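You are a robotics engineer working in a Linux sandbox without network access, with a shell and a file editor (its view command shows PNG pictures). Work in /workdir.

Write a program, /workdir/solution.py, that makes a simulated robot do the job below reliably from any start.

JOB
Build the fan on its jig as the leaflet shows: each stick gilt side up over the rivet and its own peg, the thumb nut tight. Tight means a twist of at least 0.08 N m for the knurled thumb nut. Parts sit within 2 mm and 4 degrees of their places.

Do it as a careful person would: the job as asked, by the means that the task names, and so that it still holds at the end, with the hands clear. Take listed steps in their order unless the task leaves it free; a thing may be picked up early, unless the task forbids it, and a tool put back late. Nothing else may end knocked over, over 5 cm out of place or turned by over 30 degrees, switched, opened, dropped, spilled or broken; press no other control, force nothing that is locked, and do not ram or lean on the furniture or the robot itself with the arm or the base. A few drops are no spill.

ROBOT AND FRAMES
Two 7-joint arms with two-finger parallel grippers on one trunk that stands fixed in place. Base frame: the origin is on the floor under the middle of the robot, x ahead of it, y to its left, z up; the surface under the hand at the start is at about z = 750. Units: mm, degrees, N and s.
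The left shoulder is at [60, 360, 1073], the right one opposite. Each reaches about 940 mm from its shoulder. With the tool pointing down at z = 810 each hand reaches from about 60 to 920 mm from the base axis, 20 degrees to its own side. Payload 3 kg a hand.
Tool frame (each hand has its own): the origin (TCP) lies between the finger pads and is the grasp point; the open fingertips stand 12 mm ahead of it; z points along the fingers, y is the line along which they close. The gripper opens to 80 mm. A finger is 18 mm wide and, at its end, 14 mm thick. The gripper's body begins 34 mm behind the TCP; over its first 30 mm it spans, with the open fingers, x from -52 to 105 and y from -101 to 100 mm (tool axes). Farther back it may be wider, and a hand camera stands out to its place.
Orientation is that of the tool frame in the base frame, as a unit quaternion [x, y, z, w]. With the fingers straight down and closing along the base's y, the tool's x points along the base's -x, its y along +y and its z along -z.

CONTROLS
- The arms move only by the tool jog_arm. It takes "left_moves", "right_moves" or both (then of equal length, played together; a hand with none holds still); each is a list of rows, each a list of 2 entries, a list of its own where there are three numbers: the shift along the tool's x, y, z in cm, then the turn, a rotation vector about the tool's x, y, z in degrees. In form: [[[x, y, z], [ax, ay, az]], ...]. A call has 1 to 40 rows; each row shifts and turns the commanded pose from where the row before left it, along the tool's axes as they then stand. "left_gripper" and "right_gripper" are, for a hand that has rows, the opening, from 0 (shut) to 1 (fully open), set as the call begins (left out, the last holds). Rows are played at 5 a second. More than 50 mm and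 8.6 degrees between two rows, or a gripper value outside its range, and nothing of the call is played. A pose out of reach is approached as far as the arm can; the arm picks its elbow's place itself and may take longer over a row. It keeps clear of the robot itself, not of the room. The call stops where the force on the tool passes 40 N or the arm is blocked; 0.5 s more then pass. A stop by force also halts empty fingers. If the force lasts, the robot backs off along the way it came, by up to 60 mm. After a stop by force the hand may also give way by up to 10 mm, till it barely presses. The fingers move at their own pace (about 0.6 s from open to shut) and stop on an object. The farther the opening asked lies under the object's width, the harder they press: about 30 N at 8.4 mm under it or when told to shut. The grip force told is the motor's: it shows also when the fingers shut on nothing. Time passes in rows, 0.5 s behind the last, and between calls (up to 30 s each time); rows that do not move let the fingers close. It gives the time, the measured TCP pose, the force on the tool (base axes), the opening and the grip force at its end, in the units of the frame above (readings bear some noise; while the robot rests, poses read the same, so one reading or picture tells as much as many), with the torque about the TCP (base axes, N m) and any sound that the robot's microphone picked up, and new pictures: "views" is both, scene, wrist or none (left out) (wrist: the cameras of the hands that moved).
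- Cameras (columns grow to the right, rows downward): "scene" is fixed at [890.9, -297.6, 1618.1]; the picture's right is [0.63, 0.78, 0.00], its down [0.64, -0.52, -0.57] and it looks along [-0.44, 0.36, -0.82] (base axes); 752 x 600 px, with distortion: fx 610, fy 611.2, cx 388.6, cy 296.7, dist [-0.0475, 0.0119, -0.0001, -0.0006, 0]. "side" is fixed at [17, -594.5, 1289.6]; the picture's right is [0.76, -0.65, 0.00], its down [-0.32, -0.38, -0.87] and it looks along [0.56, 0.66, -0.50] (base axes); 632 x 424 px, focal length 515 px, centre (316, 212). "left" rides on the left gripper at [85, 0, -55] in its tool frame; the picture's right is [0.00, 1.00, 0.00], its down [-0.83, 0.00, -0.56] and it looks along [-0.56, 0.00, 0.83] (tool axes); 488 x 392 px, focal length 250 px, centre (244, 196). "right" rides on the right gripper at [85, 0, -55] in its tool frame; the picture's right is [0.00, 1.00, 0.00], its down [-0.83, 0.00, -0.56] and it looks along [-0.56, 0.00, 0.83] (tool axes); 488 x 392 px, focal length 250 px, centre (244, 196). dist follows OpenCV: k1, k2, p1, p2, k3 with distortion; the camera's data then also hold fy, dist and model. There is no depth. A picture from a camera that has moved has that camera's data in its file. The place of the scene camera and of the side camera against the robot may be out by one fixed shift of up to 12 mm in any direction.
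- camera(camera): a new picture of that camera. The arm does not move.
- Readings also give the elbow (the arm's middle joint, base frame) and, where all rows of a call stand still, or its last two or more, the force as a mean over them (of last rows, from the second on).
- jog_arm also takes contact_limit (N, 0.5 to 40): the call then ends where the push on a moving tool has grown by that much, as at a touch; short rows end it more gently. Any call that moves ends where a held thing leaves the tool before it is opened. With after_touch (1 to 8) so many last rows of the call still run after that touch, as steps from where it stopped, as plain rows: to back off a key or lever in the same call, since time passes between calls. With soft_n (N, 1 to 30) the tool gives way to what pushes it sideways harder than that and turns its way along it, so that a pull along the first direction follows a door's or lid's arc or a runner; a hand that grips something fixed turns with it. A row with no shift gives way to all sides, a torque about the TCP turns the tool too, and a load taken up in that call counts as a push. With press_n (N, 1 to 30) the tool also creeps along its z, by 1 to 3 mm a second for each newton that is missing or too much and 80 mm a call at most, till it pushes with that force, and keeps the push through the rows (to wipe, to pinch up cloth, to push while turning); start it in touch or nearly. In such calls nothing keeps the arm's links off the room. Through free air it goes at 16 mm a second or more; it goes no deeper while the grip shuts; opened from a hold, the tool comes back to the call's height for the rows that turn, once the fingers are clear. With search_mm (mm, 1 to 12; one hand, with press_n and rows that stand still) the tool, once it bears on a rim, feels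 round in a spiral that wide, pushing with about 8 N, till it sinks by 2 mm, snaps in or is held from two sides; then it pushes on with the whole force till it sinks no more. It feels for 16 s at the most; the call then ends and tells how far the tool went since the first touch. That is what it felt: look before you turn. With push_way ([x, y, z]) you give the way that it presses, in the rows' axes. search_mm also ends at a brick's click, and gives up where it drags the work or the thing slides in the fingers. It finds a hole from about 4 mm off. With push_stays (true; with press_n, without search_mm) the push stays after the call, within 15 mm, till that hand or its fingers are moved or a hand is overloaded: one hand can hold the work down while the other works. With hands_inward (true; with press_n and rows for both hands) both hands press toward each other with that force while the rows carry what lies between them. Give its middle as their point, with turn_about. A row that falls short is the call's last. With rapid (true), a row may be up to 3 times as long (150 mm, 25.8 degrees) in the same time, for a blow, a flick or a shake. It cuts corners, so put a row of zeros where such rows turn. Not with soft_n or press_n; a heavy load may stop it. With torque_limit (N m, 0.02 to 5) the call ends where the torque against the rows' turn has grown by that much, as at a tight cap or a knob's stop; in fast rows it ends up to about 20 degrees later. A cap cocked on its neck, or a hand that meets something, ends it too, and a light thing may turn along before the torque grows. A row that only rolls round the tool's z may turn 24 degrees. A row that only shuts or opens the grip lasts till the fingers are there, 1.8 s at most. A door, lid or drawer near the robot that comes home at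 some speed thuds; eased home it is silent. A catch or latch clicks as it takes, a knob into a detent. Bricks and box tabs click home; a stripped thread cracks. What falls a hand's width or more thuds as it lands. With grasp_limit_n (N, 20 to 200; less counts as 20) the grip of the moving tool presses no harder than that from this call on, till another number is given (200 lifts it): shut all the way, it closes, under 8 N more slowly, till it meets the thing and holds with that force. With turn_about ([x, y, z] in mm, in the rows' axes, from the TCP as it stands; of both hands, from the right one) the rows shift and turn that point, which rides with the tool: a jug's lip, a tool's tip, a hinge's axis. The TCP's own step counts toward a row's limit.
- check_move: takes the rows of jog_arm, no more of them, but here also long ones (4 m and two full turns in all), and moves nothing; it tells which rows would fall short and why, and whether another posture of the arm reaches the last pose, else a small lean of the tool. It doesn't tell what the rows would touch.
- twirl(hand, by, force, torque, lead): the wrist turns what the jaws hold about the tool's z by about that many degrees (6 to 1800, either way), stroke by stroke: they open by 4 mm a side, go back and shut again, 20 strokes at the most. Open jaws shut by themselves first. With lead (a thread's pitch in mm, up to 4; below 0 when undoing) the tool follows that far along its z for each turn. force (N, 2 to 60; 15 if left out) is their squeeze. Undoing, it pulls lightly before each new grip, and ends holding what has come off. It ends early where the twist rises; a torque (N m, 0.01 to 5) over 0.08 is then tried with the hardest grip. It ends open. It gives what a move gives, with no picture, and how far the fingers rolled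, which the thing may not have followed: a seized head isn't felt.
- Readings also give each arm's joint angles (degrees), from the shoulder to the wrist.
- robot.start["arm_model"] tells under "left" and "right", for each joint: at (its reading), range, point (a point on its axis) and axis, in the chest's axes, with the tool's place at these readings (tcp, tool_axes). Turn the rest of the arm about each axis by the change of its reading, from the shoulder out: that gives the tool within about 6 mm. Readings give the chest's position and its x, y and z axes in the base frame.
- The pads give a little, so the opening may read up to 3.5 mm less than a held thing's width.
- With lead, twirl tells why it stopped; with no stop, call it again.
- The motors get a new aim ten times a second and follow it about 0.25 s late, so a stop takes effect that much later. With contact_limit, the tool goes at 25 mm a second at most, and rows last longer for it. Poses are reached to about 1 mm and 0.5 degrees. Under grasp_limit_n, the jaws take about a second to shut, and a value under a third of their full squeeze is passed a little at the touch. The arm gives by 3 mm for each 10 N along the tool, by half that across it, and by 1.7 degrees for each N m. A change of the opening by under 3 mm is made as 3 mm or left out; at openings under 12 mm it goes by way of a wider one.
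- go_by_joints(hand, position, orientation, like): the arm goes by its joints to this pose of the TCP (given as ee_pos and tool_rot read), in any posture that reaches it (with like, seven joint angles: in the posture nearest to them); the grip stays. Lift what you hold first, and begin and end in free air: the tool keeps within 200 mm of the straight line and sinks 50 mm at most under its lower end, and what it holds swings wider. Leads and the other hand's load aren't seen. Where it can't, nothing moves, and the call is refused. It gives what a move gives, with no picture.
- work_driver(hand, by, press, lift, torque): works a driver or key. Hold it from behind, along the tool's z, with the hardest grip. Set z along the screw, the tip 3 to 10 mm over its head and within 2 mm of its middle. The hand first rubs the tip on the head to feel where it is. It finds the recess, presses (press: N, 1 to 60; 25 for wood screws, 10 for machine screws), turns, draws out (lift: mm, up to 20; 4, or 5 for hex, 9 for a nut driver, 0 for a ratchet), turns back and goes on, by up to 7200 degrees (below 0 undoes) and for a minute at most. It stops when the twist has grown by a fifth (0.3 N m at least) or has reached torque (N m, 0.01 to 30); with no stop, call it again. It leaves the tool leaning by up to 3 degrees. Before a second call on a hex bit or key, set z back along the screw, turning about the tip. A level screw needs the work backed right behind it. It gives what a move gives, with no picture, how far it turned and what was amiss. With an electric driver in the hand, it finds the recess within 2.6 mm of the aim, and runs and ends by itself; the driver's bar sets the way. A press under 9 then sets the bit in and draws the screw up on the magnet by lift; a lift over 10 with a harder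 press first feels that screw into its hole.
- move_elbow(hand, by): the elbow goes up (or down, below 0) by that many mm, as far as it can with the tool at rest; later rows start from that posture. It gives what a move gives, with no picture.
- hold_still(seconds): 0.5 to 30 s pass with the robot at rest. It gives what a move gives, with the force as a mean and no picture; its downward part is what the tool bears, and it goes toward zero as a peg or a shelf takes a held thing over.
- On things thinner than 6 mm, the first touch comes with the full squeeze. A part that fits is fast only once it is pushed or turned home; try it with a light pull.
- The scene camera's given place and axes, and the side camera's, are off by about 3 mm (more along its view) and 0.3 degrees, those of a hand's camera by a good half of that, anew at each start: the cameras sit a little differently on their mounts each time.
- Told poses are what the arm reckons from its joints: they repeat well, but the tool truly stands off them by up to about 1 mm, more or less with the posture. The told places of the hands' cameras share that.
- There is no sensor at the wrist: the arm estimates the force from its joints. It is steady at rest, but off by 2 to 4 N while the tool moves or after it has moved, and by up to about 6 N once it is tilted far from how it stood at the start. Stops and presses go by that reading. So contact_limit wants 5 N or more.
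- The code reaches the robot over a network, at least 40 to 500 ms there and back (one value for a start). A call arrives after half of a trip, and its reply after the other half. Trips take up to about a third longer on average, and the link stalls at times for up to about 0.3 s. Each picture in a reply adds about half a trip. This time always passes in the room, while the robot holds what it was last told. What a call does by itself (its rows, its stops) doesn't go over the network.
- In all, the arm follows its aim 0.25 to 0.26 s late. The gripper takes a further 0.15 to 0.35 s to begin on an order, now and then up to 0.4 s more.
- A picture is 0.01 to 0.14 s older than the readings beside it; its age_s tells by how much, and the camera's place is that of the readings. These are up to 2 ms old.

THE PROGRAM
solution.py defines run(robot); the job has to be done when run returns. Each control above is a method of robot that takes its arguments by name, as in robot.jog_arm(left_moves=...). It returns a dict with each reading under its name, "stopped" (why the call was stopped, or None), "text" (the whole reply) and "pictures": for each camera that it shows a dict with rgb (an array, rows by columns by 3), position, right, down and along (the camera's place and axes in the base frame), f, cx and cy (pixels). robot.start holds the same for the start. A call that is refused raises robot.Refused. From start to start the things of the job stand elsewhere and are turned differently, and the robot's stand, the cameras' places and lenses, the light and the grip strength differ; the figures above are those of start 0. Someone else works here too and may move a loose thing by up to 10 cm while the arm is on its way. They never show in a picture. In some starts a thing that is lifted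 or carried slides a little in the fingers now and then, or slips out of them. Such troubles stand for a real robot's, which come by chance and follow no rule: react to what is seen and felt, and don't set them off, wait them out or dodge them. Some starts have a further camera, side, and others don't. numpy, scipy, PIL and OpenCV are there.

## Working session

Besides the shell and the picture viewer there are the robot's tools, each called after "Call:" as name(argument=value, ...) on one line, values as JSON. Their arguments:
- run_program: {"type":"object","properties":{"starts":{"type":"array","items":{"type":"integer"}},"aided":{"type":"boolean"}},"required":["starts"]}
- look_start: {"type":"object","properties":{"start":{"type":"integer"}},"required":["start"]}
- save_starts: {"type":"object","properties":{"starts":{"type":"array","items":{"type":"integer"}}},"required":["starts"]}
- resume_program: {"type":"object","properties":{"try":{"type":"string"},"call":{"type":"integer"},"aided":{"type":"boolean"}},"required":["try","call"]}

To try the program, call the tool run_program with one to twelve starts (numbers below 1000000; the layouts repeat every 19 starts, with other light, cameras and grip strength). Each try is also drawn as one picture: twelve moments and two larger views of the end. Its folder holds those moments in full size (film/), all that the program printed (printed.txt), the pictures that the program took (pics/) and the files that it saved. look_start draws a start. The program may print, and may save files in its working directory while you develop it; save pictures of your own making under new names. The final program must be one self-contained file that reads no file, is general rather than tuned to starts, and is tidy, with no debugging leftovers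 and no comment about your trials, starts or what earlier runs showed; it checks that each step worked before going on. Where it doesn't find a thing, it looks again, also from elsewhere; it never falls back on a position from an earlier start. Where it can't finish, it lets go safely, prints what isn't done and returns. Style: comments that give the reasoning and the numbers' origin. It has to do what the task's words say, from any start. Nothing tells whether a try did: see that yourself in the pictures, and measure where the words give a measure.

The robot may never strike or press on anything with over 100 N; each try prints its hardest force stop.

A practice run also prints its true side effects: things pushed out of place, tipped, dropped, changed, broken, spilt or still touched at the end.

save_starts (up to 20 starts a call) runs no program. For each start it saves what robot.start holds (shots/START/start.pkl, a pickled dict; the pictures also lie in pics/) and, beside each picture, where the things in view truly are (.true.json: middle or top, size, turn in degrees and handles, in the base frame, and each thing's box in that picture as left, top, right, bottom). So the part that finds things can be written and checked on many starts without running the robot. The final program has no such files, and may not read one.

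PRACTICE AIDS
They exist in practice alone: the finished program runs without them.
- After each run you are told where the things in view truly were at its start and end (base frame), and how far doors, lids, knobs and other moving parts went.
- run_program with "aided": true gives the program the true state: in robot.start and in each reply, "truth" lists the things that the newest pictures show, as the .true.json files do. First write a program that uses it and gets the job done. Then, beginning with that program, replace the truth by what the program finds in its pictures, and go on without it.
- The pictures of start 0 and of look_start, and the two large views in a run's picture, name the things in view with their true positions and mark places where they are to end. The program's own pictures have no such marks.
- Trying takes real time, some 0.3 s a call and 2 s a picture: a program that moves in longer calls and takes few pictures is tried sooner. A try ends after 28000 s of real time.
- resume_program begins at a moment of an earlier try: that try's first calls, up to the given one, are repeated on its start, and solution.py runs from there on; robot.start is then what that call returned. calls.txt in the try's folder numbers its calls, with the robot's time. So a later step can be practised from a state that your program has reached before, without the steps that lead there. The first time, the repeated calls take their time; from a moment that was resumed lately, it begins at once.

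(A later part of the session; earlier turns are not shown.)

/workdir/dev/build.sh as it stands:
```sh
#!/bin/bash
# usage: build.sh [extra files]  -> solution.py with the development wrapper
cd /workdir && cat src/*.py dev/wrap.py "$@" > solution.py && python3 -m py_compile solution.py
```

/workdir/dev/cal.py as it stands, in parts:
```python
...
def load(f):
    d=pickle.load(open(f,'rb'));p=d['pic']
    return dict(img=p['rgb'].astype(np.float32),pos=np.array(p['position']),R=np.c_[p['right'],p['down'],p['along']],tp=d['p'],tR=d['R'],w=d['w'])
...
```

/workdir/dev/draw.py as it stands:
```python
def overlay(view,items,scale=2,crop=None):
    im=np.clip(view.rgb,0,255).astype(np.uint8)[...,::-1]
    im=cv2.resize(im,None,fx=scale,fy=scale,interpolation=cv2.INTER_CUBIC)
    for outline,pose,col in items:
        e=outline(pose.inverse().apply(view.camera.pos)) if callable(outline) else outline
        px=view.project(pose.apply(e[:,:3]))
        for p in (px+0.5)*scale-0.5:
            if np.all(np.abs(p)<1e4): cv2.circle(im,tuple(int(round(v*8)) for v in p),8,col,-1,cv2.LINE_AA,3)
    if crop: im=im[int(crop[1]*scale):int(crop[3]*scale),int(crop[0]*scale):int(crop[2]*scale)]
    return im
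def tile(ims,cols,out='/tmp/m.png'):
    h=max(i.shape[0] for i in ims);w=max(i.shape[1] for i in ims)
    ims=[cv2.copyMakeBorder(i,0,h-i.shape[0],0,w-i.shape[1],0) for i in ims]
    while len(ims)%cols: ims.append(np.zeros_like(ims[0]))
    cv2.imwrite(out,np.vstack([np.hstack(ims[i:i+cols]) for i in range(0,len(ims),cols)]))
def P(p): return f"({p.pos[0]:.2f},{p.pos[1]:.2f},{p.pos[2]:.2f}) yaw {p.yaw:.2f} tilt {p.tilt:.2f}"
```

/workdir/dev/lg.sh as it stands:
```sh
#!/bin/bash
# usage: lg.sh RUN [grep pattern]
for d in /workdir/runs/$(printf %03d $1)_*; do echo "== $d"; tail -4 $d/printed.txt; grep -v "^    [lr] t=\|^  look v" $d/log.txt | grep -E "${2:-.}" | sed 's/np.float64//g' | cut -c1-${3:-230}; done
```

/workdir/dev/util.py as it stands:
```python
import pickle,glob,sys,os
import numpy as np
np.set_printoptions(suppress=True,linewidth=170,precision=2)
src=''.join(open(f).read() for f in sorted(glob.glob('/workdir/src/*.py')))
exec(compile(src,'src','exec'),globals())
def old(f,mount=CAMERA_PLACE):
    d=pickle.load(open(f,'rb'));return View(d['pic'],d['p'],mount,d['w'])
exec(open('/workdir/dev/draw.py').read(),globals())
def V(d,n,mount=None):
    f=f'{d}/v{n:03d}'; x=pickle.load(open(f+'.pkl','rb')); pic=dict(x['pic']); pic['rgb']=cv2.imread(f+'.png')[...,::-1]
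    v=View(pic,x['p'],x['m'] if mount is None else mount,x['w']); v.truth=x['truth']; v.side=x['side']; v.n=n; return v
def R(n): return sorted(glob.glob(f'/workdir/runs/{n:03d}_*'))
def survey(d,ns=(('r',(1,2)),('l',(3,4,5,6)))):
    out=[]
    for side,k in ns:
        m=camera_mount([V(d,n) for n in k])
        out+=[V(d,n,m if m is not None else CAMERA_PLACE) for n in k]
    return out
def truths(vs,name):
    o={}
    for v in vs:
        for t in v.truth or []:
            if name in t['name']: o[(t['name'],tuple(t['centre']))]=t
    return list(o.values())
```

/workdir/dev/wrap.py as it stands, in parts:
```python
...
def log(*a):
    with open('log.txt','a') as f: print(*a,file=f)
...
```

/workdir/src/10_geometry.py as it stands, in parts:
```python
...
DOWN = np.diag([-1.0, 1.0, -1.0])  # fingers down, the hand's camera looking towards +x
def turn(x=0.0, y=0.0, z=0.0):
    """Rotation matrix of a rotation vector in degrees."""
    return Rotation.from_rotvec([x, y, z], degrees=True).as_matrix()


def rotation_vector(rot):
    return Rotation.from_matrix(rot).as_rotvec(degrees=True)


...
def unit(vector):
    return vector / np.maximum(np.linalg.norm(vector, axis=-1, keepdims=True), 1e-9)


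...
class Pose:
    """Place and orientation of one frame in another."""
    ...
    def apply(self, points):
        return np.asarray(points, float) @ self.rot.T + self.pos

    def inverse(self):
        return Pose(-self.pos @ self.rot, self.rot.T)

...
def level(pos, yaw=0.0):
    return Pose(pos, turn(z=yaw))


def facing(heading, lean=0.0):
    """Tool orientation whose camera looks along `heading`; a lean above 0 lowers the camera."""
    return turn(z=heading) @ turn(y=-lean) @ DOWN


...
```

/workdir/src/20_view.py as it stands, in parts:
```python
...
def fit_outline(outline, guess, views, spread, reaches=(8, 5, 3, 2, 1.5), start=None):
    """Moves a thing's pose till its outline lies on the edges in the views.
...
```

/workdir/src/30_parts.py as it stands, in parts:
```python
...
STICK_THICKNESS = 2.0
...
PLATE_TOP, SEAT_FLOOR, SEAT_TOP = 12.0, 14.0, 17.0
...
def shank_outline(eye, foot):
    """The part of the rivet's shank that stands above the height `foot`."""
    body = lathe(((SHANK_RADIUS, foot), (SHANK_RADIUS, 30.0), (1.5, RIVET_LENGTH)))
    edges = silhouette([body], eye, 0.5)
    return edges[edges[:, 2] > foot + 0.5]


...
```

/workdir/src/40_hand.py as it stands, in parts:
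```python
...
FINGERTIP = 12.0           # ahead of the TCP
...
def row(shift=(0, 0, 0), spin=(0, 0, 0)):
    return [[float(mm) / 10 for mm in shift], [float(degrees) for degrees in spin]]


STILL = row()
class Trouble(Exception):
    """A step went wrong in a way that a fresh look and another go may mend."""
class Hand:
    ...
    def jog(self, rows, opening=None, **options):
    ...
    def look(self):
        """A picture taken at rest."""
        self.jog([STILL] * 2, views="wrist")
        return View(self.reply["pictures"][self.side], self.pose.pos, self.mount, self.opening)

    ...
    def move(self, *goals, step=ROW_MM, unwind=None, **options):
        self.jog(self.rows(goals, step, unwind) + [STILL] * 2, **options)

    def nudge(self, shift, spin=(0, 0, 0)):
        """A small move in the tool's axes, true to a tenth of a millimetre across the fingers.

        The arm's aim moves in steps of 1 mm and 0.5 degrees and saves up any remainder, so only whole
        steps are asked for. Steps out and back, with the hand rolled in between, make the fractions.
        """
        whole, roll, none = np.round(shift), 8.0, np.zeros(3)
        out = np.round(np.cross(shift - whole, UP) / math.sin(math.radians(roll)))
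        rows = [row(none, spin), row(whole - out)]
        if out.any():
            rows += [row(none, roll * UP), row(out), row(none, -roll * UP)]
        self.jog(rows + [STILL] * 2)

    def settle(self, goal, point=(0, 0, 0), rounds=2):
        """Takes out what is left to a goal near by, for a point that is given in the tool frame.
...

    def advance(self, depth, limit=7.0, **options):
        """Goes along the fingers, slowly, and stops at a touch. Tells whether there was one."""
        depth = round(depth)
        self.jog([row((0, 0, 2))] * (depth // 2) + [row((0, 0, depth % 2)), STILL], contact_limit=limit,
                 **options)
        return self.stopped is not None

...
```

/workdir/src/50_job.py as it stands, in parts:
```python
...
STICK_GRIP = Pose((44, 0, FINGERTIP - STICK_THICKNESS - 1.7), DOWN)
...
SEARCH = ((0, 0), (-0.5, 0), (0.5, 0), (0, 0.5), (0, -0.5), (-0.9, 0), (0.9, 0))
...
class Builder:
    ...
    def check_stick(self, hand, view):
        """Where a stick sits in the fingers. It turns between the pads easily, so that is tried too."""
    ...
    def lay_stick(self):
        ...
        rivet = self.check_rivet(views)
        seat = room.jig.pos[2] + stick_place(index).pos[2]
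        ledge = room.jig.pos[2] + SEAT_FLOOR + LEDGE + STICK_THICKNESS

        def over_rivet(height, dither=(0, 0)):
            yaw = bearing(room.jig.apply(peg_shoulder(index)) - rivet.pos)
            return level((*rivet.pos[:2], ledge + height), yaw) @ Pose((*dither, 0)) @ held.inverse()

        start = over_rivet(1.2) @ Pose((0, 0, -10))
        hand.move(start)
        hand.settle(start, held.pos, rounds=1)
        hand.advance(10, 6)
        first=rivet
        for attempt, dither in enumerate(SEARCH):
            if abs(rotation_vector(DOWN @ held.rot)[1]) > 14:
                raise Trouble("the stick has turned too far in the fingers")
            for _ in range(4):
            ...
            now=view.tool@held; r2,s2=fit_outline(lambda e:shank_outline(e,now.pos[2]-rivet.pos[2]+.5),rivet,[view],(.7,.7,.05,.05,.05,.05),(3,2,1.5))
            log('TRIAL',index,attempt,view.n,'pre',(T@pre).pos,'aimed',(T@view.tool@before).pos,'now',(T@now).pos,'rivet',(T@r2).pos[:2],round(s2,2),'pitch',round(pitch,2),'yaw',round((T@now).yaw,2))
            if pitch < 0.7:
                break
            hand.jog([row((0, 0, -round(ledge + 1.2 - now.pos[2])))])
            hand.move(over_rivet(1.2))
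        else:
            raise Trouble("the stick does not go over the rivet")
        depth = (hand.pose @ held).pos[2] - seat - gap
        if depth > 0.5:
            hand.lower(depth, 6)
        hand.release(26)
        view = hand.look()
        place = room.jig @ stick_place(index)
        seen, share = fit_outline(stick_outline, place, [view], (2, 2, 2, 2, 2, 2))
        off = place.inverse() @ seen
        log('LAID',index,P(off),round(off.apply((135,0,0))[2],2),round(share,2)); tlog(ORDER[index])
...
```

```bash
cd /workdir; cat > dev/x8.py <<'E'
def run(robot):
    Hand.note=_note
    rng=np.random.default_rng(1)
    for side,y,h in (('left',100,40),('right',0,-30)):
        H=Hand(robot,side)
        base=Pose((450,y+H.sign*60,850),facing(h))
        H.move(base,unwind=0)
        def avg(ref,n=4):
            out=[]
            for k in range(n):
                H.jog([row((0,0,1 if k%2==0 else -1))]+[STILL]*2); d=ref.inverse()@H.pose; out.append(np.append(d.pos[:2],rotation_vector(d.rot)[2]))
            return np.array(out)
        for L,rot in ((40,0),(40,0),(10,0),(10,0),(4,0),(4,0),(30,10),(30,10),(0,5)):
            d=unit(rng.normal(size=3))*L
            g=Pose(base.pos+d,facing(h+rng.choice([-1,1])*rot)) if L else Pose(H.pose.pos,facing(h+rot))
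            if L<=10: g=Pose(H.pose.pos+d,H.pose.rot)
            H.move(g); first=H.pose
            a=avg(first)
            log(side[0],'move',L,rot,'first-goal',(g.inverse()@first).pos[:2],'then',a[:,:2].ravel(),'yaw',a[:,2])
        for k in range(5):
            ref=H.pose; a0=avg(ref).mean(0)
            want=np.append(rng.uniform(-1,1,2),0)
            H.nudge(want); f=(ref.inverse()@H.pose).pos[:2]-a0[:2]
            a1=avg(ref).mean(0)
            log(side[0],'nudge',want[:2],'first err',f-want[:2],'mean err',a1[:2]-a0[:2]-want[:2],'yaw',a1[2]-a0[2])
        for k in range(3):
            ref=H.pose; a0=avg(ref).mean(0)
            H.advance(12); f=(ref.inverse()@H.pose).pos[:2]-a0[:2]
            a1=avg(ref).mean(0)
            log(side[0],'advance','first err',f,'mean err',a1[:2]-a0[:2])
            H.jog([row((0,0,-12))]+[STILL]*2)
        H.move(Pose((420,H.sign*400,1000),facing(0)),unwind=0)
E
dev/build.sh dev/x8.py
```

```text
(no output)
```

Call:
run_program(starts=[41], aided=true)

```text
start 41: the program ran to its end; ended at 330 s after 244 calls; force stops 0; side effects: none; picture: runs/024_start41/film.png
truly, at the start (base frame, mm): fan jig middle [493.0, 50.0, 780.0], turned -90.0 degrees; fan rivet middle [350.0, 96.0, 775.0], turned -46.0 degrees; fan guard stick middle [373.0, 347.0, 770.0], turned 90.0 degrees; red fan stick middle [538.0, -246.0, 770.0], turned -90.0 degrees; orange fan stick middle [503.0, 347.0, 770.0], turned 90.0 degrees; yellow fan stick middle [343.0, -246.0, 770.0], turned -90.0 degrees; green fan stick middle [603.0, -246.0, 770.0], turned -90.0 degrees; teal fan stick middle [438.0, 347.0, 770.0], turned 90.0 degrees; blue fan stick middle [408.0, -246.0, 770.0], turned -90.0 degrees; purple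 fan stick middle [568.0, 347.0, 770.0], turned 90.0 degrees; fan guard stick middle [473.0, -246.0, 770.0], turned -90.0 degrees; knurled thumb nut middle [321.0, 207.0, 766.0], turned 154.0 degrees; fan leaflet middle [782.0, 14.0, 883.0], turned -93.0 degrees; fan kit board middle [468.0, 50.0, 759.0], turned -90.0 degrees
truly, at the end (base frame, mm): fan jig middle [493.0, 50.0, 780.0], turned -90.0 degrees; fan rivet middle [350.0, 96.0, 775.0], turned -46.0 degrees; fan guard stick middle [373.0, 347.0, 770.0], turned 90.0 degrees; red fan stick middle [538.0, -246.0, 770.0], turned -90.0 degrees; orange fan stick middle [503.0, 347.0, 770.0], turned 90.0 degrees; yellow fan stick middle [343.0, -246.0, 770.0], turned -90.0 degrees; green fan stick middle [603.0, -246.0, 770.0], turned -90.0 degrees; teal fan stick middle [438.0, 347.0, 770.0], turned 90.0 degrees; blue fan stick middle [408.0, -246.0, 770.0], turned -90.0 degrees; purple fan stick middle [568.0, 347.0, 770.0], turned 90.0 degrees; fan guard stick middle [473.0, -246.0, 770.0], turned -90.0 degrees; knurled thumb nut middle [321.0, 207.0, 766.0], turned 154.0 degrees; fan kit board middle [468.0, 50.0, 759.0], turned -90.0 degrees
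```

```bash
cd /workdir; cat runs/024_start41/log.txt | cut -c1-170
```

```text
l move 40 0 first-goal [-0.33  0.93] then [ 0.32 -1.17  0.48 -1.04  0.6  -1.19  0.32 -1.16] yaw [0. 0. 0. 0.]
l move 40 0 first-goal [0.03 0.39] then [0.01 0.14 0.01 0.14 0.01 0.14 0.01 0.14] yaw [0. 0. 0. 0.]
l move 10 0 first-goal [-0.07 -0.56] then [-0.06  0.08  0.08  0.06  0.01  0.14  0.14 -0.01] yaw [0. 0. 0. 0.]
l move 10 0 first-goal [0.02 0.55] then [ 0.14 -0.01  0.27 -0.16  0.14 -0.01 -0.01 -0.14] yaw [0. 0. 0. 0.]
l move 4 0 first-goal [-0.18 -0.56] then [-0.13  0.15  0.08  0.07  0.    0.   -0.27  0.16] yaw [0. 0. 0. 0.]
l move 4 0 first-goal [ 0.67 -0.02] then [0. 0. 0. 0. 0. 0. 0. 0.] yaw [0. 0. 0. 0.]
l move 30 10 first-goal [-0.78 -0.23] then [-0.17  0.27 -0.18  0.41 -0.16  0.13 -0.37  0.18] yaw [0. 0. 0. 0.]
l move 30 10 first-goal [0.81 0.81] then [-0.12 -0.3  -0.17 -0.51 -0.18 -0.37 -0.26 -0.3 ] yaw [0. 0. 0. 0.]
l move 0 5 first-goal [0. 0.] then [ 0.08 -0.07  0.21  0.09  0.13  0.15 -0.14 -0.01] yaw [0. 0. 0. 0.]
l nudge [0.25 0.55] first err [ 0.24 -0.28] mean err [ 0.44 -0.32] yaw 0.0
l nudge [0.23 0.83] first err [-0.73  0.28] mean err [-0.56  0.36] yaw 0.0
l nudge [-0.92  0.06] first err [0.65 0.21] mean err [ 0.55 -0.07] yaw -0.2561552542249011
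l nudge [-0.08 -0.88] first err [-0.49 -0.27] mean err [-0.49 -0.27] yaw 0.0
l nudge [0.28 0.71] first err [0.23 0.34] mean err [0.01 0.19] yaw 0.0
l advance first err [ 0.09 -0.1 ] mean err [ 0.09 -0.13]
l advance first err [ 0.09 -0.26] mean err [ 0.19 -0.25]
l advance first err [ 0.15 -0.18] mean err [0.01 0.04]
r move 40 0 first-goal [-0.09 -0.56] then [-0.07  0.28 -0.12  0.19 -0.07  0.28 -0.02  0.36] yaw [ 0. -0.  0.  0.]
r move 40 0 first-goal [-0.24  0.19] then [ 0.09 -0.05  0.05  0.09 -0.06 -0.31  0.04 -0.14] yaw [0. 0. 0. 0.]
r move 10 0 first-goal [0.31 0.31] then [ 0.19  0.12  0.01  0.22 -0.22  0.01 -0.04  0.14] yaw [0. 0. 0. 0.]
r move 10 0 first-goal [ 0.07 -0.6 ] then [-0.19 -0.13 -0.14 -0.04 -0.05 -0.09 -0.17  0.1 ] yaw [0. 0. 0. 0.]
r move 4 0 first-goal [-0.18 -0.23] then [0.14 0.03 0.14 0.04 0.05 0.08 0.19 0.12] yaw [0. 0. 0. 0.]
r move 4 0 first-goal [0.35 0.59] then [ 0.09 -0.05  0.    0.    0.17 -0.1  -0.04  0.14] yaw [0. 0. 0. 0.]
r move 30 10 first-goal [ 0.09 -0.94] then [-0.01  0.14 -0.01  0.14 -0.01  0.14 -0.01  0.14] yaw [-0.11 -0.11 -0.11 -0.11]
r move 30 10 first-goal [-0.07  0.13] then [ 0.2   0.23  0.14  0.01  0.3  -0.11  0.16 -0.27] yaw [0. 0. 0. 0.]
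r move 0 5 first-goal [0. 0.] then [-0.02  0.28 -0.17  0.27 -0.02  0.28 -0.23  0.19] yaw [0. 0. 0. 0.]
r nudge [-0.15  0.18] first err [-0.05  0.28] mean err [-0.17  0.45] yaw -0.40143615291737406
r nudge [-0.95  0.35] first err [-0.46 -0.48] mean err [-0.31 -0.18] yaw 0.1467201074844641
r nudge [0.84 0.65] first err [0.48 0.62] mean err [0.35 0.54] yaw 0.10769162359829636
r nudge [0.77 0.32] first err [-0.28 -0.31] mean err [-0.11 -0.35] yaw 0.00011452658427589335
r nudge [-0.51  0.54] first err [ 0.27 -0.11] mean err [ 0.3  -0.17] yaw -0.00011452658427589335
r advance first err [0.43 0.07] mean err [0.29 0.13]
r advance first err [-0.48  0.58] mean err [-0.52  0.45]
r advance first err [0.39 0.17] mean err [0.27 0.11]
```

```bash
cd /workdir; cat > dev/x8.py <<'E'
def run(robot):
    Hand.note=_note
    rng=np.random.default_rng(1)
    H=Hand(robot,'left')
    base=Pose((450,160,850),facing(30))
    H.move(base,unwind=0)
    H.jog([row((0,0,3))]+[STILL]*2)
    data=[]
    def do(tag,rows,**o):
        H.jog([row(*r) for r in rows]+[STILL]*2,**o)
        data.append((tag,rows,H.pose.pos.copy(),H.pose.rot.copy(),np.array(H.joints)))
    do('ref',[((0,0,0),(0,0,0))])
    Z=(0,0,0)
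    for k in range(25): do('x',[((0.2,0,0),Z)])
    for k in range(25): do('y',[((0,0.2,0),Z)])
    for k in range(20): do('xz',[((-0.25,0,4 if k%2 else -4),Z)])
    for k in range(20): do('yz',[((0,-0.25,4 if k%2 else -4),Z)])
    p=np.zeros(3)
    for k in range(60):
        q=rng.uniform(-4,4,3); do('rand',[(tuple(q-p),Z)]); p=q
    for k in range(12): do('slow',[((0,0,1 if k%2 else -1),Z)]*6)
    for k in range(12): do('adv',[((0,0,2 if k%2 else -2),Z)]*5,contact_limit=6)
    for k in range(16): do('roll',[(Z,(0,0,0.2))])
    for k in range(16): do('pitch',[(Z,(0,0.2,0))])
    _pickle.dump(data,open('data.pkl','wb'))
E
dev/build.sh dev/x8.py
```

```text
(no output)
```

Call:
run_program(starts=[41], aided=true)

```text
start 41: the program ran to its end; ended at 288 s after 209 calls; force stops 0; side effects: none; picture: runs/025_start41/film.png
truly, at the start (base frame, mm): fan jig middle [493.0, 50.0, 780.0], turned -90.0 degrees; fan rivet middle [350.0, 96.0, 775.0], turned -46.0 degrees; fan guard stick middle [373.0, 347.0, 770.0], turned 90.0 degrees; red fan stick middle [538.0, -246.0, 770.0], turned -90.0 degrees; orange fan stick middle [503.0, 347.0, 770.0], turned 90.0 degrees; yellow fan stick middle [343.0, -246.0, 770.0], turned -90.0 degrees; green fan stick middle [603.0, -246.0, 770.0], turned -90.0 degrees; teal fan stick middle [438.0, 347.0, 770.0], turned 90.0 degrees; blue fan stick middle [408.0, -246.0, 770.0], turned -90.0 degrees; purple fan stick middle [568.0, 347.0, 770.0], turned 90.0 degrees; fan guard stick middle [473.0, -246.0, 770.0], turned -90.0 degrees; knurled thumb nut middle [321.0, 207.0, 766.0], turned 154.0 degrees; fan leaflet middle [782.0, 14.0, 883.0], turned -93.0 degrees; fan kit board middle [468.0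, 50.0, 759.0], turned -90.0 degrees
truly, at the end (base frame, mm): fan jig middle [493.0, 50.0, 780.0], turned -90.0 degrees; fan rivet middle [350.0, 96.0, 775.0], turned -46.0 degrees; fan guard stick middle [373.0, 347.0, 770.0], turned 90.0 degrees; red fan stick middle [538.0, -246.0, 770.0], turned -90.0 degrees; orange fan stick middle [503.0, 347.0, 770.0], turned 90.0 degrees; yellow fan stick middle [343.0, -246.0, 770.0], turned -90.0 degrees; green fan stick middle [603.0, -246.0, 770.0], turned -90.0 degrees; teal fan stick middle [438.0, 347.0, 770.0], turned 90.0 degrees; blue fan stick middle [408.0, -246.0, 770.0], turned -90.0 degrees; purple fan stick middle [568.0, 347.0, 770.0], turned 90.0 degrees; fan guard stick middle [473.0, -246.0, 770.0], turned -90.0 degrees; knurled thumb nut middle [321.0, 207.0, 766.0], turned 154.0 degrees; fan kit board middle [468.0, 50.0, 759.0], turned -90.0 degrees; fan leaflet middle [782.0, 14.0, 883.0], turned -93.0 degrees
```

```bash
cd /workdir; cat > /tmp/a.py <<'E'
exec(open('/workdir/dev/util.py').read())
data=pickle.load(open('runs/025_start41/data.pkl','rb'))
ref=Pose(data[0][2],data[0][3]); cmd=Pose()
import matplotlib; matplotlib.use('Agg')
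import matplotlib.pyplot as plt
T=[];C=[];M=[];RC=[];RM=[]
for tag,rows,pos,rot,j in data:
    for s,r in rows: cmd=cmd@Pose(s,turn(*r))
    m=ref.inverse()@Pose(pos,rot)
    T.append(tag);C.append(cmd.pos);M.append(m.pos);RC.append(rotation_vector(cmd.rot));RM.append(rotation_vector(m.rot))
T=np.array(T);C=np.array(C);M=np.array(M);RC=np.array(RC);RM=np.array(RM)
f,ax=plt.subplots(4,1,figsize=(15,12))
for i in range(3):
    ax[i].plot(M[:,i]-C[:,i],'.-'); ax[i].grid()
    for k in np.nonzero(T[1:]!=T[:-1])[0]: ax[i].axvline(k+.5,c='r'); ax[i].text(k+1,0.6,T[k+1])
ax[3].plot(RM-RC,'.-'); ax[3].grid()
plt.tight_layout(); plt.savefig('/tmp/m.png',dpi=90)
E
python3 /tmp/a.py
```

```text
Traceback (most recent call last):
  File "/tmp/a.py", line 4, in <module>
    import matplotlib; matplotlib.use('Agg')
    ^^^^^^^^^^^^^^^^^
ModuleNotFoundError: No module named 'matplotlib'
```

View /tmp/m.png

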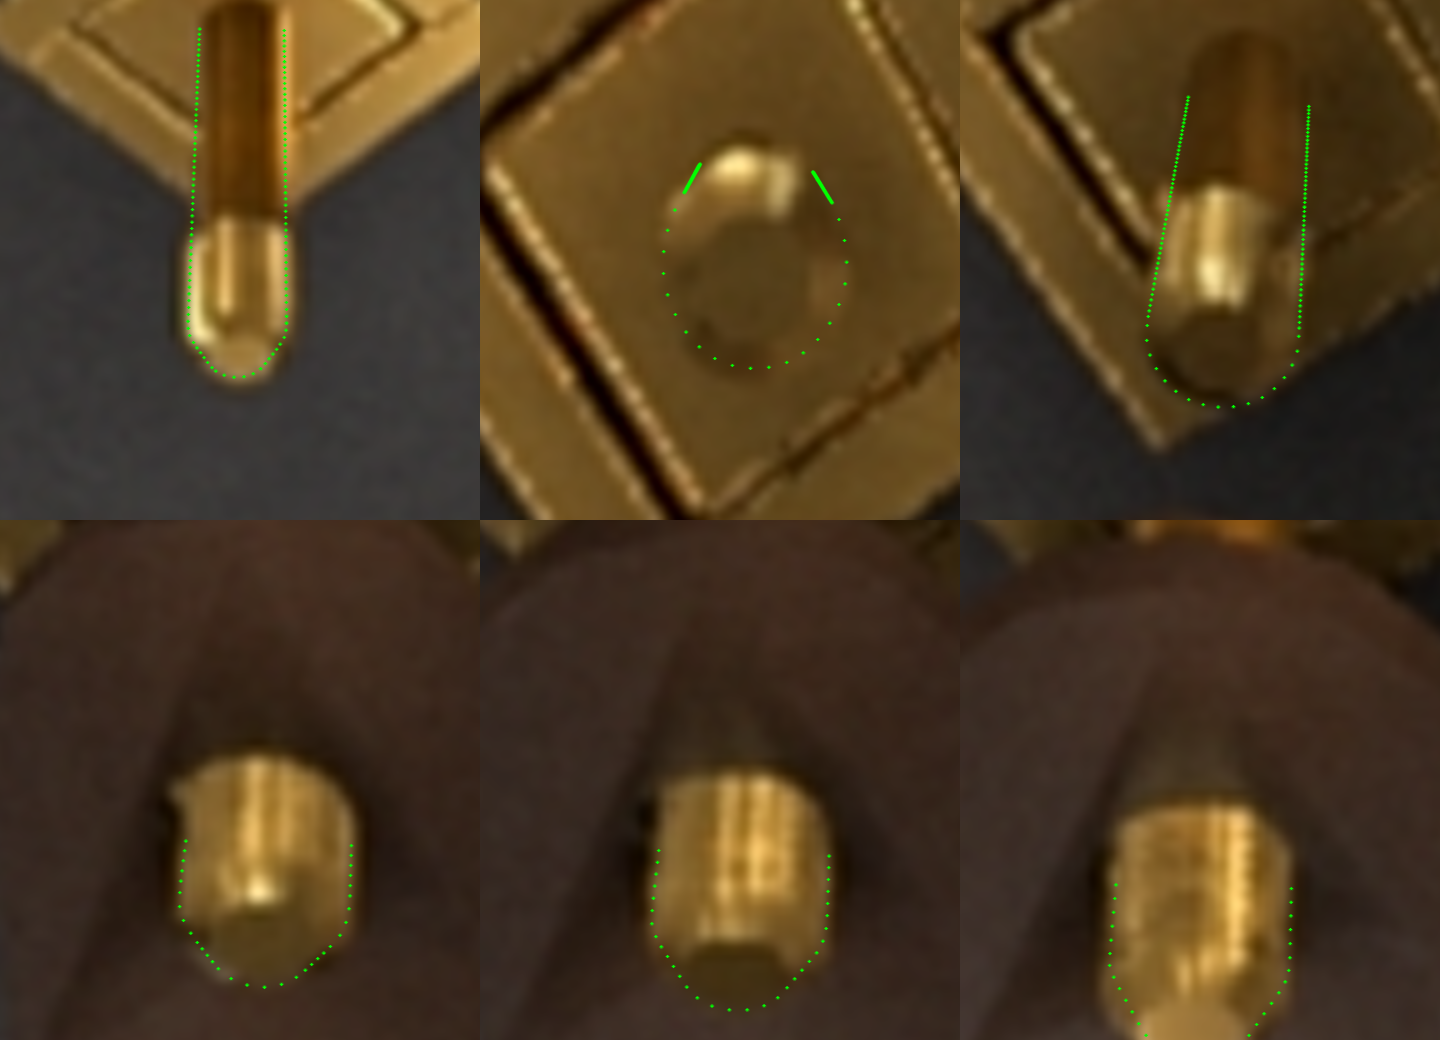

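```bash
cd /workdir; cat > /tmp/a.py <<'E'
exec(open('/workdir/dev/util.py').read())
data=pickle.load(open('runs/025_start41/data.pkl','rb'))
ref=Pose(data[0][2],data[0][3]); cmd=Pose()
T=[];C=[];M=[];RC=[];RM=[]
for tag,rows,pos,rot,j in data:
    for s,r in rows: cmd=cmd@Pose(s,turn(*r))
    m=ref.inverse()@Pose(pos,rot)
    T.append(tag);C.append(cmd.pos);M.append(m.pos);RC.append(rotation_vector(cmd.rot));RM.append(rotation_vector(m.rot))
T=np.array(T);C=np.array(C);M=np.array(M);RC=np.array(RC);RM=np.array(RM)
B=np.array([d[2] for d in data])
im=np.full((900,1300,3),255,np.uint8)
def scat(r,c,x,y,col,line=False,W=430,Hh=300):
    x=np.asarray(x);y=np.asarray(y)
    p=np.column_stack([c*W+20+(x-x.min())/(np.ptp(x)+1e-9)*(W-40), r*Hh+Hh-20-(y-y.min())/(np.ptp(y)+1e-9)*(Hh-40)]).astype(int)
    for q in p: cv2.circle(im,tuple(map(int,q)),3,col,-1)
for t in ('x','y','xz','yz','slow','adv'):
    k=T==t
    print(t,'base x',B[k,0]); print(t,'base y',B[k,1])
k=T=='rand'
E=M-C
print('rand err sd',E[k].std(0))
for name,P_ in (('base',B[k]),('tool',M[k])):
    for i in range(3):
        best=sorted([(round(abs(np.exp(2j*np.pi*P_[:,i]/per).mean()),2),round(per,2)) for per in np.arange(0.3,2.01,0.01)])[-2:]
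        print(name,i,best)
print('roll',RM[T=='roll',2]); print('pitch',RM[T=='pitch',1]); print(M[T=='roll',:2].T, M[T=='pitch'].T)
E
python3 /tmp/a.py
```

```text
x base x [450.2 450.2 449.7 449.7 449.7 448.6 448.5 448.6 448.6 448.6 448.  448.  448.  448.  448.  447.  447.  447.  447.  447.  446.  446.  446.  446.  446. ]
x base y [159.5 159.5 159.5 159.4 159.4 158.9 159.  159.  159.  159.  158.6 158.6 158.6 158.6 158.6 158.3 158.4 158.3 158.3 158.3 158.  158.  158.  158.  158. ]
y base x [446.  446.  445.5 445.5 445.5 445.5 445.1 445.1 445.1 445.1 445.1 445.1 445.1 445.1 444.5 444.5 444.5 444.5 444.5 443.6 443.6 443.6 443.3 443.3 443.3]
y base y [158.  158.  157.9 157.9 157.9 157.9 158.1 158.2 158.2 159.3 159.3 159.3 159.3 159.3 160.1 160.1 160.1 160.1 160.1 160.7 160.6 160.6 161.  161.6 161.6]
xz base x [443.5 443.4 443.4 444.5 444.6 444.3 444.2 444.3 444.8 444.8 444.8 445.1 445.3 445.8 445.7 445.9 445.9 446.7 446.8 446.7]
xz base y [161.4 161.5 161.4 161.9 162.  161.8 161.8 161.9 161.8 162.1 162.9 163.  162.6 163.  162.8 162.9 162.9 163.4 163.3 163.4]
yz base x [446.7 447.  446.8 447.2 447.1 447.4 447.5 447.3 447.6 447.7 447.8 447.9 448.  448.1 448.  448.2 448.  448.4 448.4 448.5]
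yz base y [163.4 163.8 163.6 162.7 162.8 162.7 162.  162.1 162.1 161.7 161.7 161.5 161.2 161.1 161.1 160.8 160.8 160.7 160.3 160.2]
slow base x [447.3 447.3 447.5 447.5 447.4 447.  447.  447.1 446.9 447.3 447.2 447. ]
slow base y [163.8 163.6 163.6 163.5 163.7 163.1 163.2 163.6 163.5 163.4 163.2 164.2]
adv base x [447.1 447.3 447.2 447.1 447.  447.  446.9 447.  446.6 446.9 446.7 447.3]
adv base y [163.6 163.8 163.7 163.8 163.6 163.7 163.8 163.8 164.  163.3 163.3 163.5]
rand err sd [0.26 0.3  0.29]
base 0 [(np.float64(0.25), np.float64(0.67)), (np.float64(0.25), np.float64(0.68))]
base 1 [(np.float64(0.26), np.float64(0.73)), (np.float64(0.3), np.float64(0.34))]
base 2 [(np.float64(0.42), np.float64(1.05)), (np.float64(0.42), np.float64(1.06))]
tool 0 [(np.float64(0.29), np.float64(0.66)), (np.float64(0.3), np.float64(0.65))]
tool 1 [(np.float64(0.2), np.float64(0.41)), (np.float64(0.26), np.float64(0.4))]
tool 2 [(np.float64(0.41), np.float64(1.05)), (np.float64(0.41), np.float64(1.06))]
roll [-0.   -0.   -0.    0.47  0.47  0.94  0.94  0.94  1.42  1.42  1.89  1.89  1.89  2.47  2.47  2.95]
pitch [-0.09  0.47  0.47  0.94  0.94  0.94  1.5   1.5   2.    2.    2.    2.47  2.47  3.    3.    3.  ]
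[[0.54 0.54 0.54 0.54 0.54 0.54 0.54 0.54 0.54 0.54 0.54 0.54 0.54 0.54 0.54 0.54]
 [4.92 4.92 4.92 4.92 4.92 4.92 4.92 4.92 4.92 4.92 4.92 4.92 4.92 4.92 4.92 4.92]] [[ 0.54  0.45  0.45  0.49  0.4   0.4   0.35  0.35  0.22  0.22  0.27  0.22  0.13  0.84  0.84  0.84]
 [ 4.92  4.87  4.87  5.01  4.96  4.96  5.04  5.04  5.08  5.08  4.99  5.08  5.03  5.2   5.2   5.2 ]
 [-2.28 -2.28 -2.28 -2.18 -2.18 -2.18 -2.18 -2.18 -2.18 -2.18 -2.18 -2.18 -2.18 -2.08 -2.08 -2.08]]
```

```bash
cd /workdir; python3 - <<'E'
p='src/40_hand.py'; s=open(p).read()
a=s.index('    def nudge(self'); b=s.index('    def advance(self')
s=s[:a]+'''    def settle(self, goal, point=(0, 0, 0), rounds=5):
        """Takes out what is left to a goal near by, for a point that is given in the tool frame.

        The arm moves in steps of 1 mm and 0.5 degrees, but has half a millimetre of slack. So a step
        too far and one back end half-way between, and the readings tell when the point is there.
        """
        for count in range(rounds):
            change = self.pose.inverse() @ goal
            spin = rotation_vector(change.rot)
            spin = np.where(np.abs(spin) > 0.35, np.round(2 * spin) / 2, 0)
            miss = change.apply(point) - turn(*spin) @ point
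            near = np.abs(miss) < np.array([0.22, 0.22, 0.55]) + 0.04 * count
            if near.all() and not spin.any():
                break
            steps = np.where(near, 0, np.sign(miss) * np.maximum(np.round(np.abs(miss)), 1))
            self.jog([row(steps, spin)] + [STILL] * 2)

'''+s[b:]
open(p,'w').write(s)

p='src/50_job.py'; s=open(p).read()
a=s.index('        start = over_rivet(1.2) @ Pose((0, 0, -10))'); b=s.index('        depth = (hand.pose @ held).pos[2] - seat - gap')
s=s[:a]+'''        start = over_rivet(1.0) @ Pose((0, 0, -9))
        hand.move(start)
        hand.settle(start, held.pos, rounds=2)
        hand.advance(9, 6)
        rng=np.random.default_rng(index)
        plan=[tuple(rng.uniform(-.65,.65,2)) for _ in range(8)]; normal=list(SEARCH)*2
        attempt=-1
        while True:
            attempt+=1
            total=rotation_vector(DOWN @ held.rot)[1]
            if abs(total) > 19 or not normal:
                raise Trouble("the stick has turned too far in the fingers")
            explore=bool(plan) and total<6
            dither=plan.pop() if explore else normal.pop(0)
            hand.settle(over_rivet(1.0, dither), held.pos)
            T=level((*rivet.pos[:2],ledge),(over_rivet(0)@held).yaw).inverse()
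            gap = max(0.0, FINGERTIP - held.apply((STICK_GRIP.pos[0], 0, -STICK_THICKNESS))[2]) + 0.3
            pre=hand.pose@held
            hand.advance((hand.pose @ held).pos[2] - max(ledge - 1.6, seat + gap), 6)
            view, before = hand.look(), held
            held = self.check_stick(hand, view)
            pitch = rotation_vector(before.rot.T @ held.rot)[1]
            now=view.tool@held; nom=Pose((*rivet.pos[:2],room.jig.pos[2]+SEAT_FLOOR))
            r2,s2=fit_outline(lambda e:shank_outline(e,now.pos[2]-nom.pos[2]+.5),nom,[view],(.7,.7,.05,.05,.05,.05),(3,2,1.5))
            log('TRIAL',index,attempt,view.n,'want',np.array(dither),'pre',(T@pre).pos,'aimed',(T@view.tool@before).pos,'now',(T@now).pos,'rivet',(T@r2).pos[:2],round(s2,2),'pitch',round(pitch,2),'yaw',round((T@now).yaw,2))
            if pitch < 0.6 and not explore:
                break
            hand.jog([row((0, 0, -round(ledge + 1.0 - now.pos[2])))]+[STILL]*2)
'''+s[b:]
open(p,'w').write(s)
E
dev/build.sh
```

```text
(no output)
```

Call:
run_program(starts=[41,3], aided=true)

```text
start 41: the program crashed; ended at 86 s after 47 calls; force stops 0; side effects: none; picture: runs/026_start41/film.png
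truly, at the start (base frame, mm): fan jig middle [493.0, 50.0, 780.0], turned -90.0 degrees; fan rivet middle [350.0, 96.0, 775.0], turned -46.0 degrees; fan guard stick middle [373.0, 347.0, 770.0], turned 90.0 degrees; red fan stick middle [538.0, -246.0, 770.0], turned -90.0 degrees; orange fan stick middle [503.0, 347.0, 770.0], turned 90.0 degrees; yellow fan stick middle [343.0, -246.0, 770.0], turned -90.0 degrees; green fan stick middle [603.0, -246.0, 770.0], turned -90.0 degrees; teal fan stick middle [438.0, 347.0, 770.0], turned 90.0 degrees; blue fan stick middle [408.0, -246.0, 770.0], turned -90.0 degrees; purple fan stick middle [568.0, 347.0, 770.0], turned 90.0 degrees; fan guard stick middle [473.0, -246.0, 770.0], turned -90.0 degrees; knurled thumb nut middle [321.0, 207.0, 766.0], turned 154.0 degrees; fan leaflet middle [782.0, 14.0, 883.0], turned -93.0 degrees; fan kit board middle [468.0, 50.0, 759.0], turned -90.0 degrees
truly, at the end (base frame, mm): fan jig middle [493.0, 50.0, 780.0], turned -90.0 degrees; fan rivet middle [413.0, 50.0, 789.0], turned 0.0 degrees; fan guard stick middle [373.0, 340.0, 770.0], turned 91.0 degrees; red fan stick middle [538.0, -246.0, 770.0], turned -90.0 degrees; orange fan stick middle [503.0, 347.0, 770.0], turned 90.0 degrees; yellow fan stick middle [343.0, -246.0, 770.0], turned -90.0 degrees; green fan stick middle [603.0, -246.0, 770.0], turned -90.0 degrees; teal fan stick middle [438.0, 347.0, 770.0], turned 90.0 degrees; blue fan stick middle [408.0, -246.0, 770.0], turned -90.0 degrees; purple fan stick middle [568.0, 347.0, 770.0], turned 90.0 degrees; fan guard stick middle [473.0, -246.0, 770.0], turned -90.0 degrees; knurled thumb nut middle [321.0, 207.0, 766.0], turned 154.0 degrees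; fan kit board middle [468.0, 50.0, 759.0], turned -90.0 degrees
Traceback (most recent call last):
  File "solution.py", line 1419, in run
    Builder(robot).build()
    ~~~~~~~~~~~~~~~~~~~~^^
  File "solution.py", line 1411, in build
    self.lay_stick()
    ~~~~~~~~~~~~~~^^
  File "solution.py", line 1309, in lay_stick
    self.travel(hand, hover(36, 30))
    ~~~~~~~~~~~^^^^^^^^^^^^^^^^^^^^^
  File "solution.py", line 995, in travel
    raise Trouble(f"the {hand.side} hand did not get there: {hand.stopped}")
<run_path>.Trouble: the left hand did not get there: stopped in row 4 (left hand): the held thing left the tool; the commanded pose is now the measured one

start 3: the program crashed; ended at 206 s after 149 calls; force stops 0; side effects: none; picture: runs/026_start3/film.png
truly, at the start (base frame, mm): fan jig middle [493.0, 50.0, 780.0], turned -90.0 degrees; fan rivet middle [350.0, 96.0, 775.0], turned -46.0 degrees; fan guard stick middle [373.0, 347.0, 770.0], turned 90.0 degrees; red fan stick middle [538.0, -246.0, 770.0], turned -90.0 degrees; orange fan stick middle [503.0, 347.0, 770.0], turned 90.0 degrees; yellow fan stick middle [343.0, -246.0, 770.0], turned -90.0 degrees; green fan stick middle [603.0, -246.0, 770.0], turned -90.0 degrees; teal fan stick middle [438.0, 347.0, 770.0], turned 90.0 degrees; blue fan stick middle [408.0, -246.0, 770.0], turned -90.0 degrees; purple fan stick middle [568.0, 347.0, 770.0], turned 90.0 degrees; fan guard stick middle [473.0, -246.0, 770.0], turned -90.0 degrees; knurled thumb nut middle [321.0, 207.0, 766.0], turned 154.0 degrees; fan leaflet middle [782.0, 14.0, 883.0], turned -93.0 degrees; fan kit board middle [468.0, 50.0, 759.0], turned -90.0 degrees
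truly, at the end (base frame, mm): fan jig middle [493.0, 50.0, 780.0], turned -90.0 degrees; fan rivet middle [413.0, 51.0, 789.0], turned 0.0 degrees; fan guard stick middle [459.0, 119.0, 779.0], turned 56.0 degrees; red fan stick middle [538.0, -246.0, 770.0], turned -90.0 degrees; orange fan stick middle [503.0, 347.0, 770.0], turned 90.0 degrees; yellow fan stick middle [343.0, -246.0, 770.0], turned -90.0 degrees; green fan stick middle [603.0, -246.0, 770.0], turned -90.0 degrees; teal fan stick middle [438.0, 347.0, 770.0], turned 90.0 degrees; blue fan stick middle [408.0, -246.0, 770.0], turned -90.0 degrees; purple fan stick middle [568.0, 347.0, 770.0], turned 90.0 degrees; fan guard stick middle [473.0, -246.0, 770.0], turned -90.0 degrees; knurled thumb nut middle [321.0, 207.0, 766.0], turned 154.0 degrees; fan kit board middle [468.0, 50.0, 759.0], turned -90.0 degrees; fan leaflet middle [782.0, 14.0, 883.0], turned -93.0 degrees; petal sieve middle [441.0, 189.0, 436.0], turned -90.0 degrees; alembic kit board middle [553.0, 84.0, 433.0], turned -90.0 degrees
Traceback (most recent call last):
  File "solution.py", line 1419, in run
    Builder(robot).build()
    ~~~~~~~~~~~~~~~~~~~~^^
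  File "solution.py", line 1411, in build
    self.lay_stick()
    ~~~~~~~~~~~~~~^^
  File "solution.py", line 1363, in lay_stick
    raise Trouble("the stick does not lie in its place")
<run_path>.Trouble: the stick does not lie in its place
```

```bash
cd /workdir; dev/lg.sh 26 'rivet 2|RIVET|seat|TRIAL|LAID|NUT|twirl' 200 | grep -v "^ *File\|raise\|\^\^" | sed 's/  */ /g'
```

```text
== /workdir/runs/026_start3
<run_path>.Trouble: the stick does not lie in its place
 seat [-0.58 -0.17 1.46] False
RIVET (-0.07,0.34,-0.76) yaw -0.01 tilt 1.52 1.0
 rivet 2 [-0.17 0.33 -0.69] 0.8
TRIAL 0 0 15 want [ 0.3 -0.42] pre [-0.11 -0.82 0.75] aimed [ 0.13 -0.67 0.11] now [ 0.11 -0.6 0.22] rivet [-0.22 0.1 ] 0.95 pitch 0.07 yaw 0.06
TRIAL 0 1 16 want [ 0.46 -0.61] pre [ 0.29 -0.83 1.27] aimed [ 0.07 -1.12 -1.12] now [ 0.03 -1.09 -0.23] rivet [-0.8 -0.39] 1.0 pitch 1.47 yaw 0.06
TRIAL 0 2 17 want [ 0.41 -0.65] pre [ 0.29 -0.87 0.73] aimed [ 0.15 -0.73 -0.71] now [ 0.29 -0.71 -0.23] rivet [-0.48 -0.06] 0.86 pitch 0.9 yaw 0.01
TRIAL 0 3 18 want [0.06 0.57] pre [0.67 0.81 0.9 ] aimed [ 0.51 0.78 -0.48] now [ 0.39 0.66 -0.03] rivet [-0.33 -0. ] 0.95 pitch 0.38 yaw 0.13
TRIAL 0 4 19 want [0.14 0.3 ] pre [1. 0.36 0.77] aimed [ 0.53 0.23 -0.59] now [ 0.6 0.28 -0.33] rivet [-0.33 0.02] 0.95 pitch 0.51 yaw 0.09
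TRIAL 0 5 20 want [0.41 0.54] pre [0.49 0.35 1.46] aimed [ 0.36 0.13 -0.5 ] now [ 0.38 0.14 -0.17] rivet [-0.33 -0.13] 1.0 pitch 0.65 yaw 0.04
TRIAL 0 6 21 want [-0.6 -0.63] pre [-0.31 -0.86 1.29] aimed [-0.33 -0.91 -0.68] now [-0.32 -0.9 -0.14] rivet [-0.35 -0.22] 1.0 pitch 0.81 yaw 0.04
TRIAL 0 7 22 want [ 0.18 -0.3 ] pre [ 0.85 -0.86 0.6 ] aimed [ 0.36 -1.08 -0.7 ] now [ 0.37 -1.09 -0.13] rivet [-0.37 -0.37] 0.95 pitch 0.91 yaw 0.04
TRIAL 0 8 23 want [0 0] pre [0.14 0.62 0.49] aimed [ 0.17 0.5 -0.78] now [ 0.16 0.47 -0.1 ] rivet [-0.43 -0.21] 0.96 pitch 1.05 yaw 0.13
TRIAL 0 9 24 want [-0.5 0. ] pre [-0.56 -0.5 1.25] aimed [-0.61 -1. -0.72] now [-0.73 -0.99 -0.02] rivet [-0.58 -0.33] 0.87 pitch 0.95 yaw 0.08
TRIAL 0 10 25 want [0.5 0. ] pre [ 0.32 -0.22 1.09] aimed [ 0.19 -0.03 -0.72] now [ 0.19 -0.09 0. ] rivet [-0.23 0.25] 0.96 pitch 1.18 yaw 0.19
TRIAL 0 11 26 want [0. 0.5] pre [0.27 0.52 1.04] aimed [ 0.51 1.09 -0.91] now [0.5 1.06 0.02] rivet [-0.03 0.59] 0.91 pitch 1.56 yaw 0.24
TRIAL 0 12 27 want [ 0. -0.5] pre [-0.49 -0.16 0.44] aimed [-0.22 0.09 -1.26] now [-0.1 0.14 -1.18] rivet [-0.55 -0.04] 0.85 pitch 0.09 yaw 0.1
LAID 0 (-2.41,0.51,3.35) yaw -0.10 tilt 0.46 2.28 0.91
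== /workdir/runs/026_start41
<run_path>.Trouble: the left hand did not get there: stopped in row 4 (left hand): the held thing left the tool; the commanded pose is now the measured one
 seat [-0.13 0.04 0.3 ] True
RIVET (-0.42,-0.07,-0.77) yaw -0.00 tilt 0.97 0.99
```

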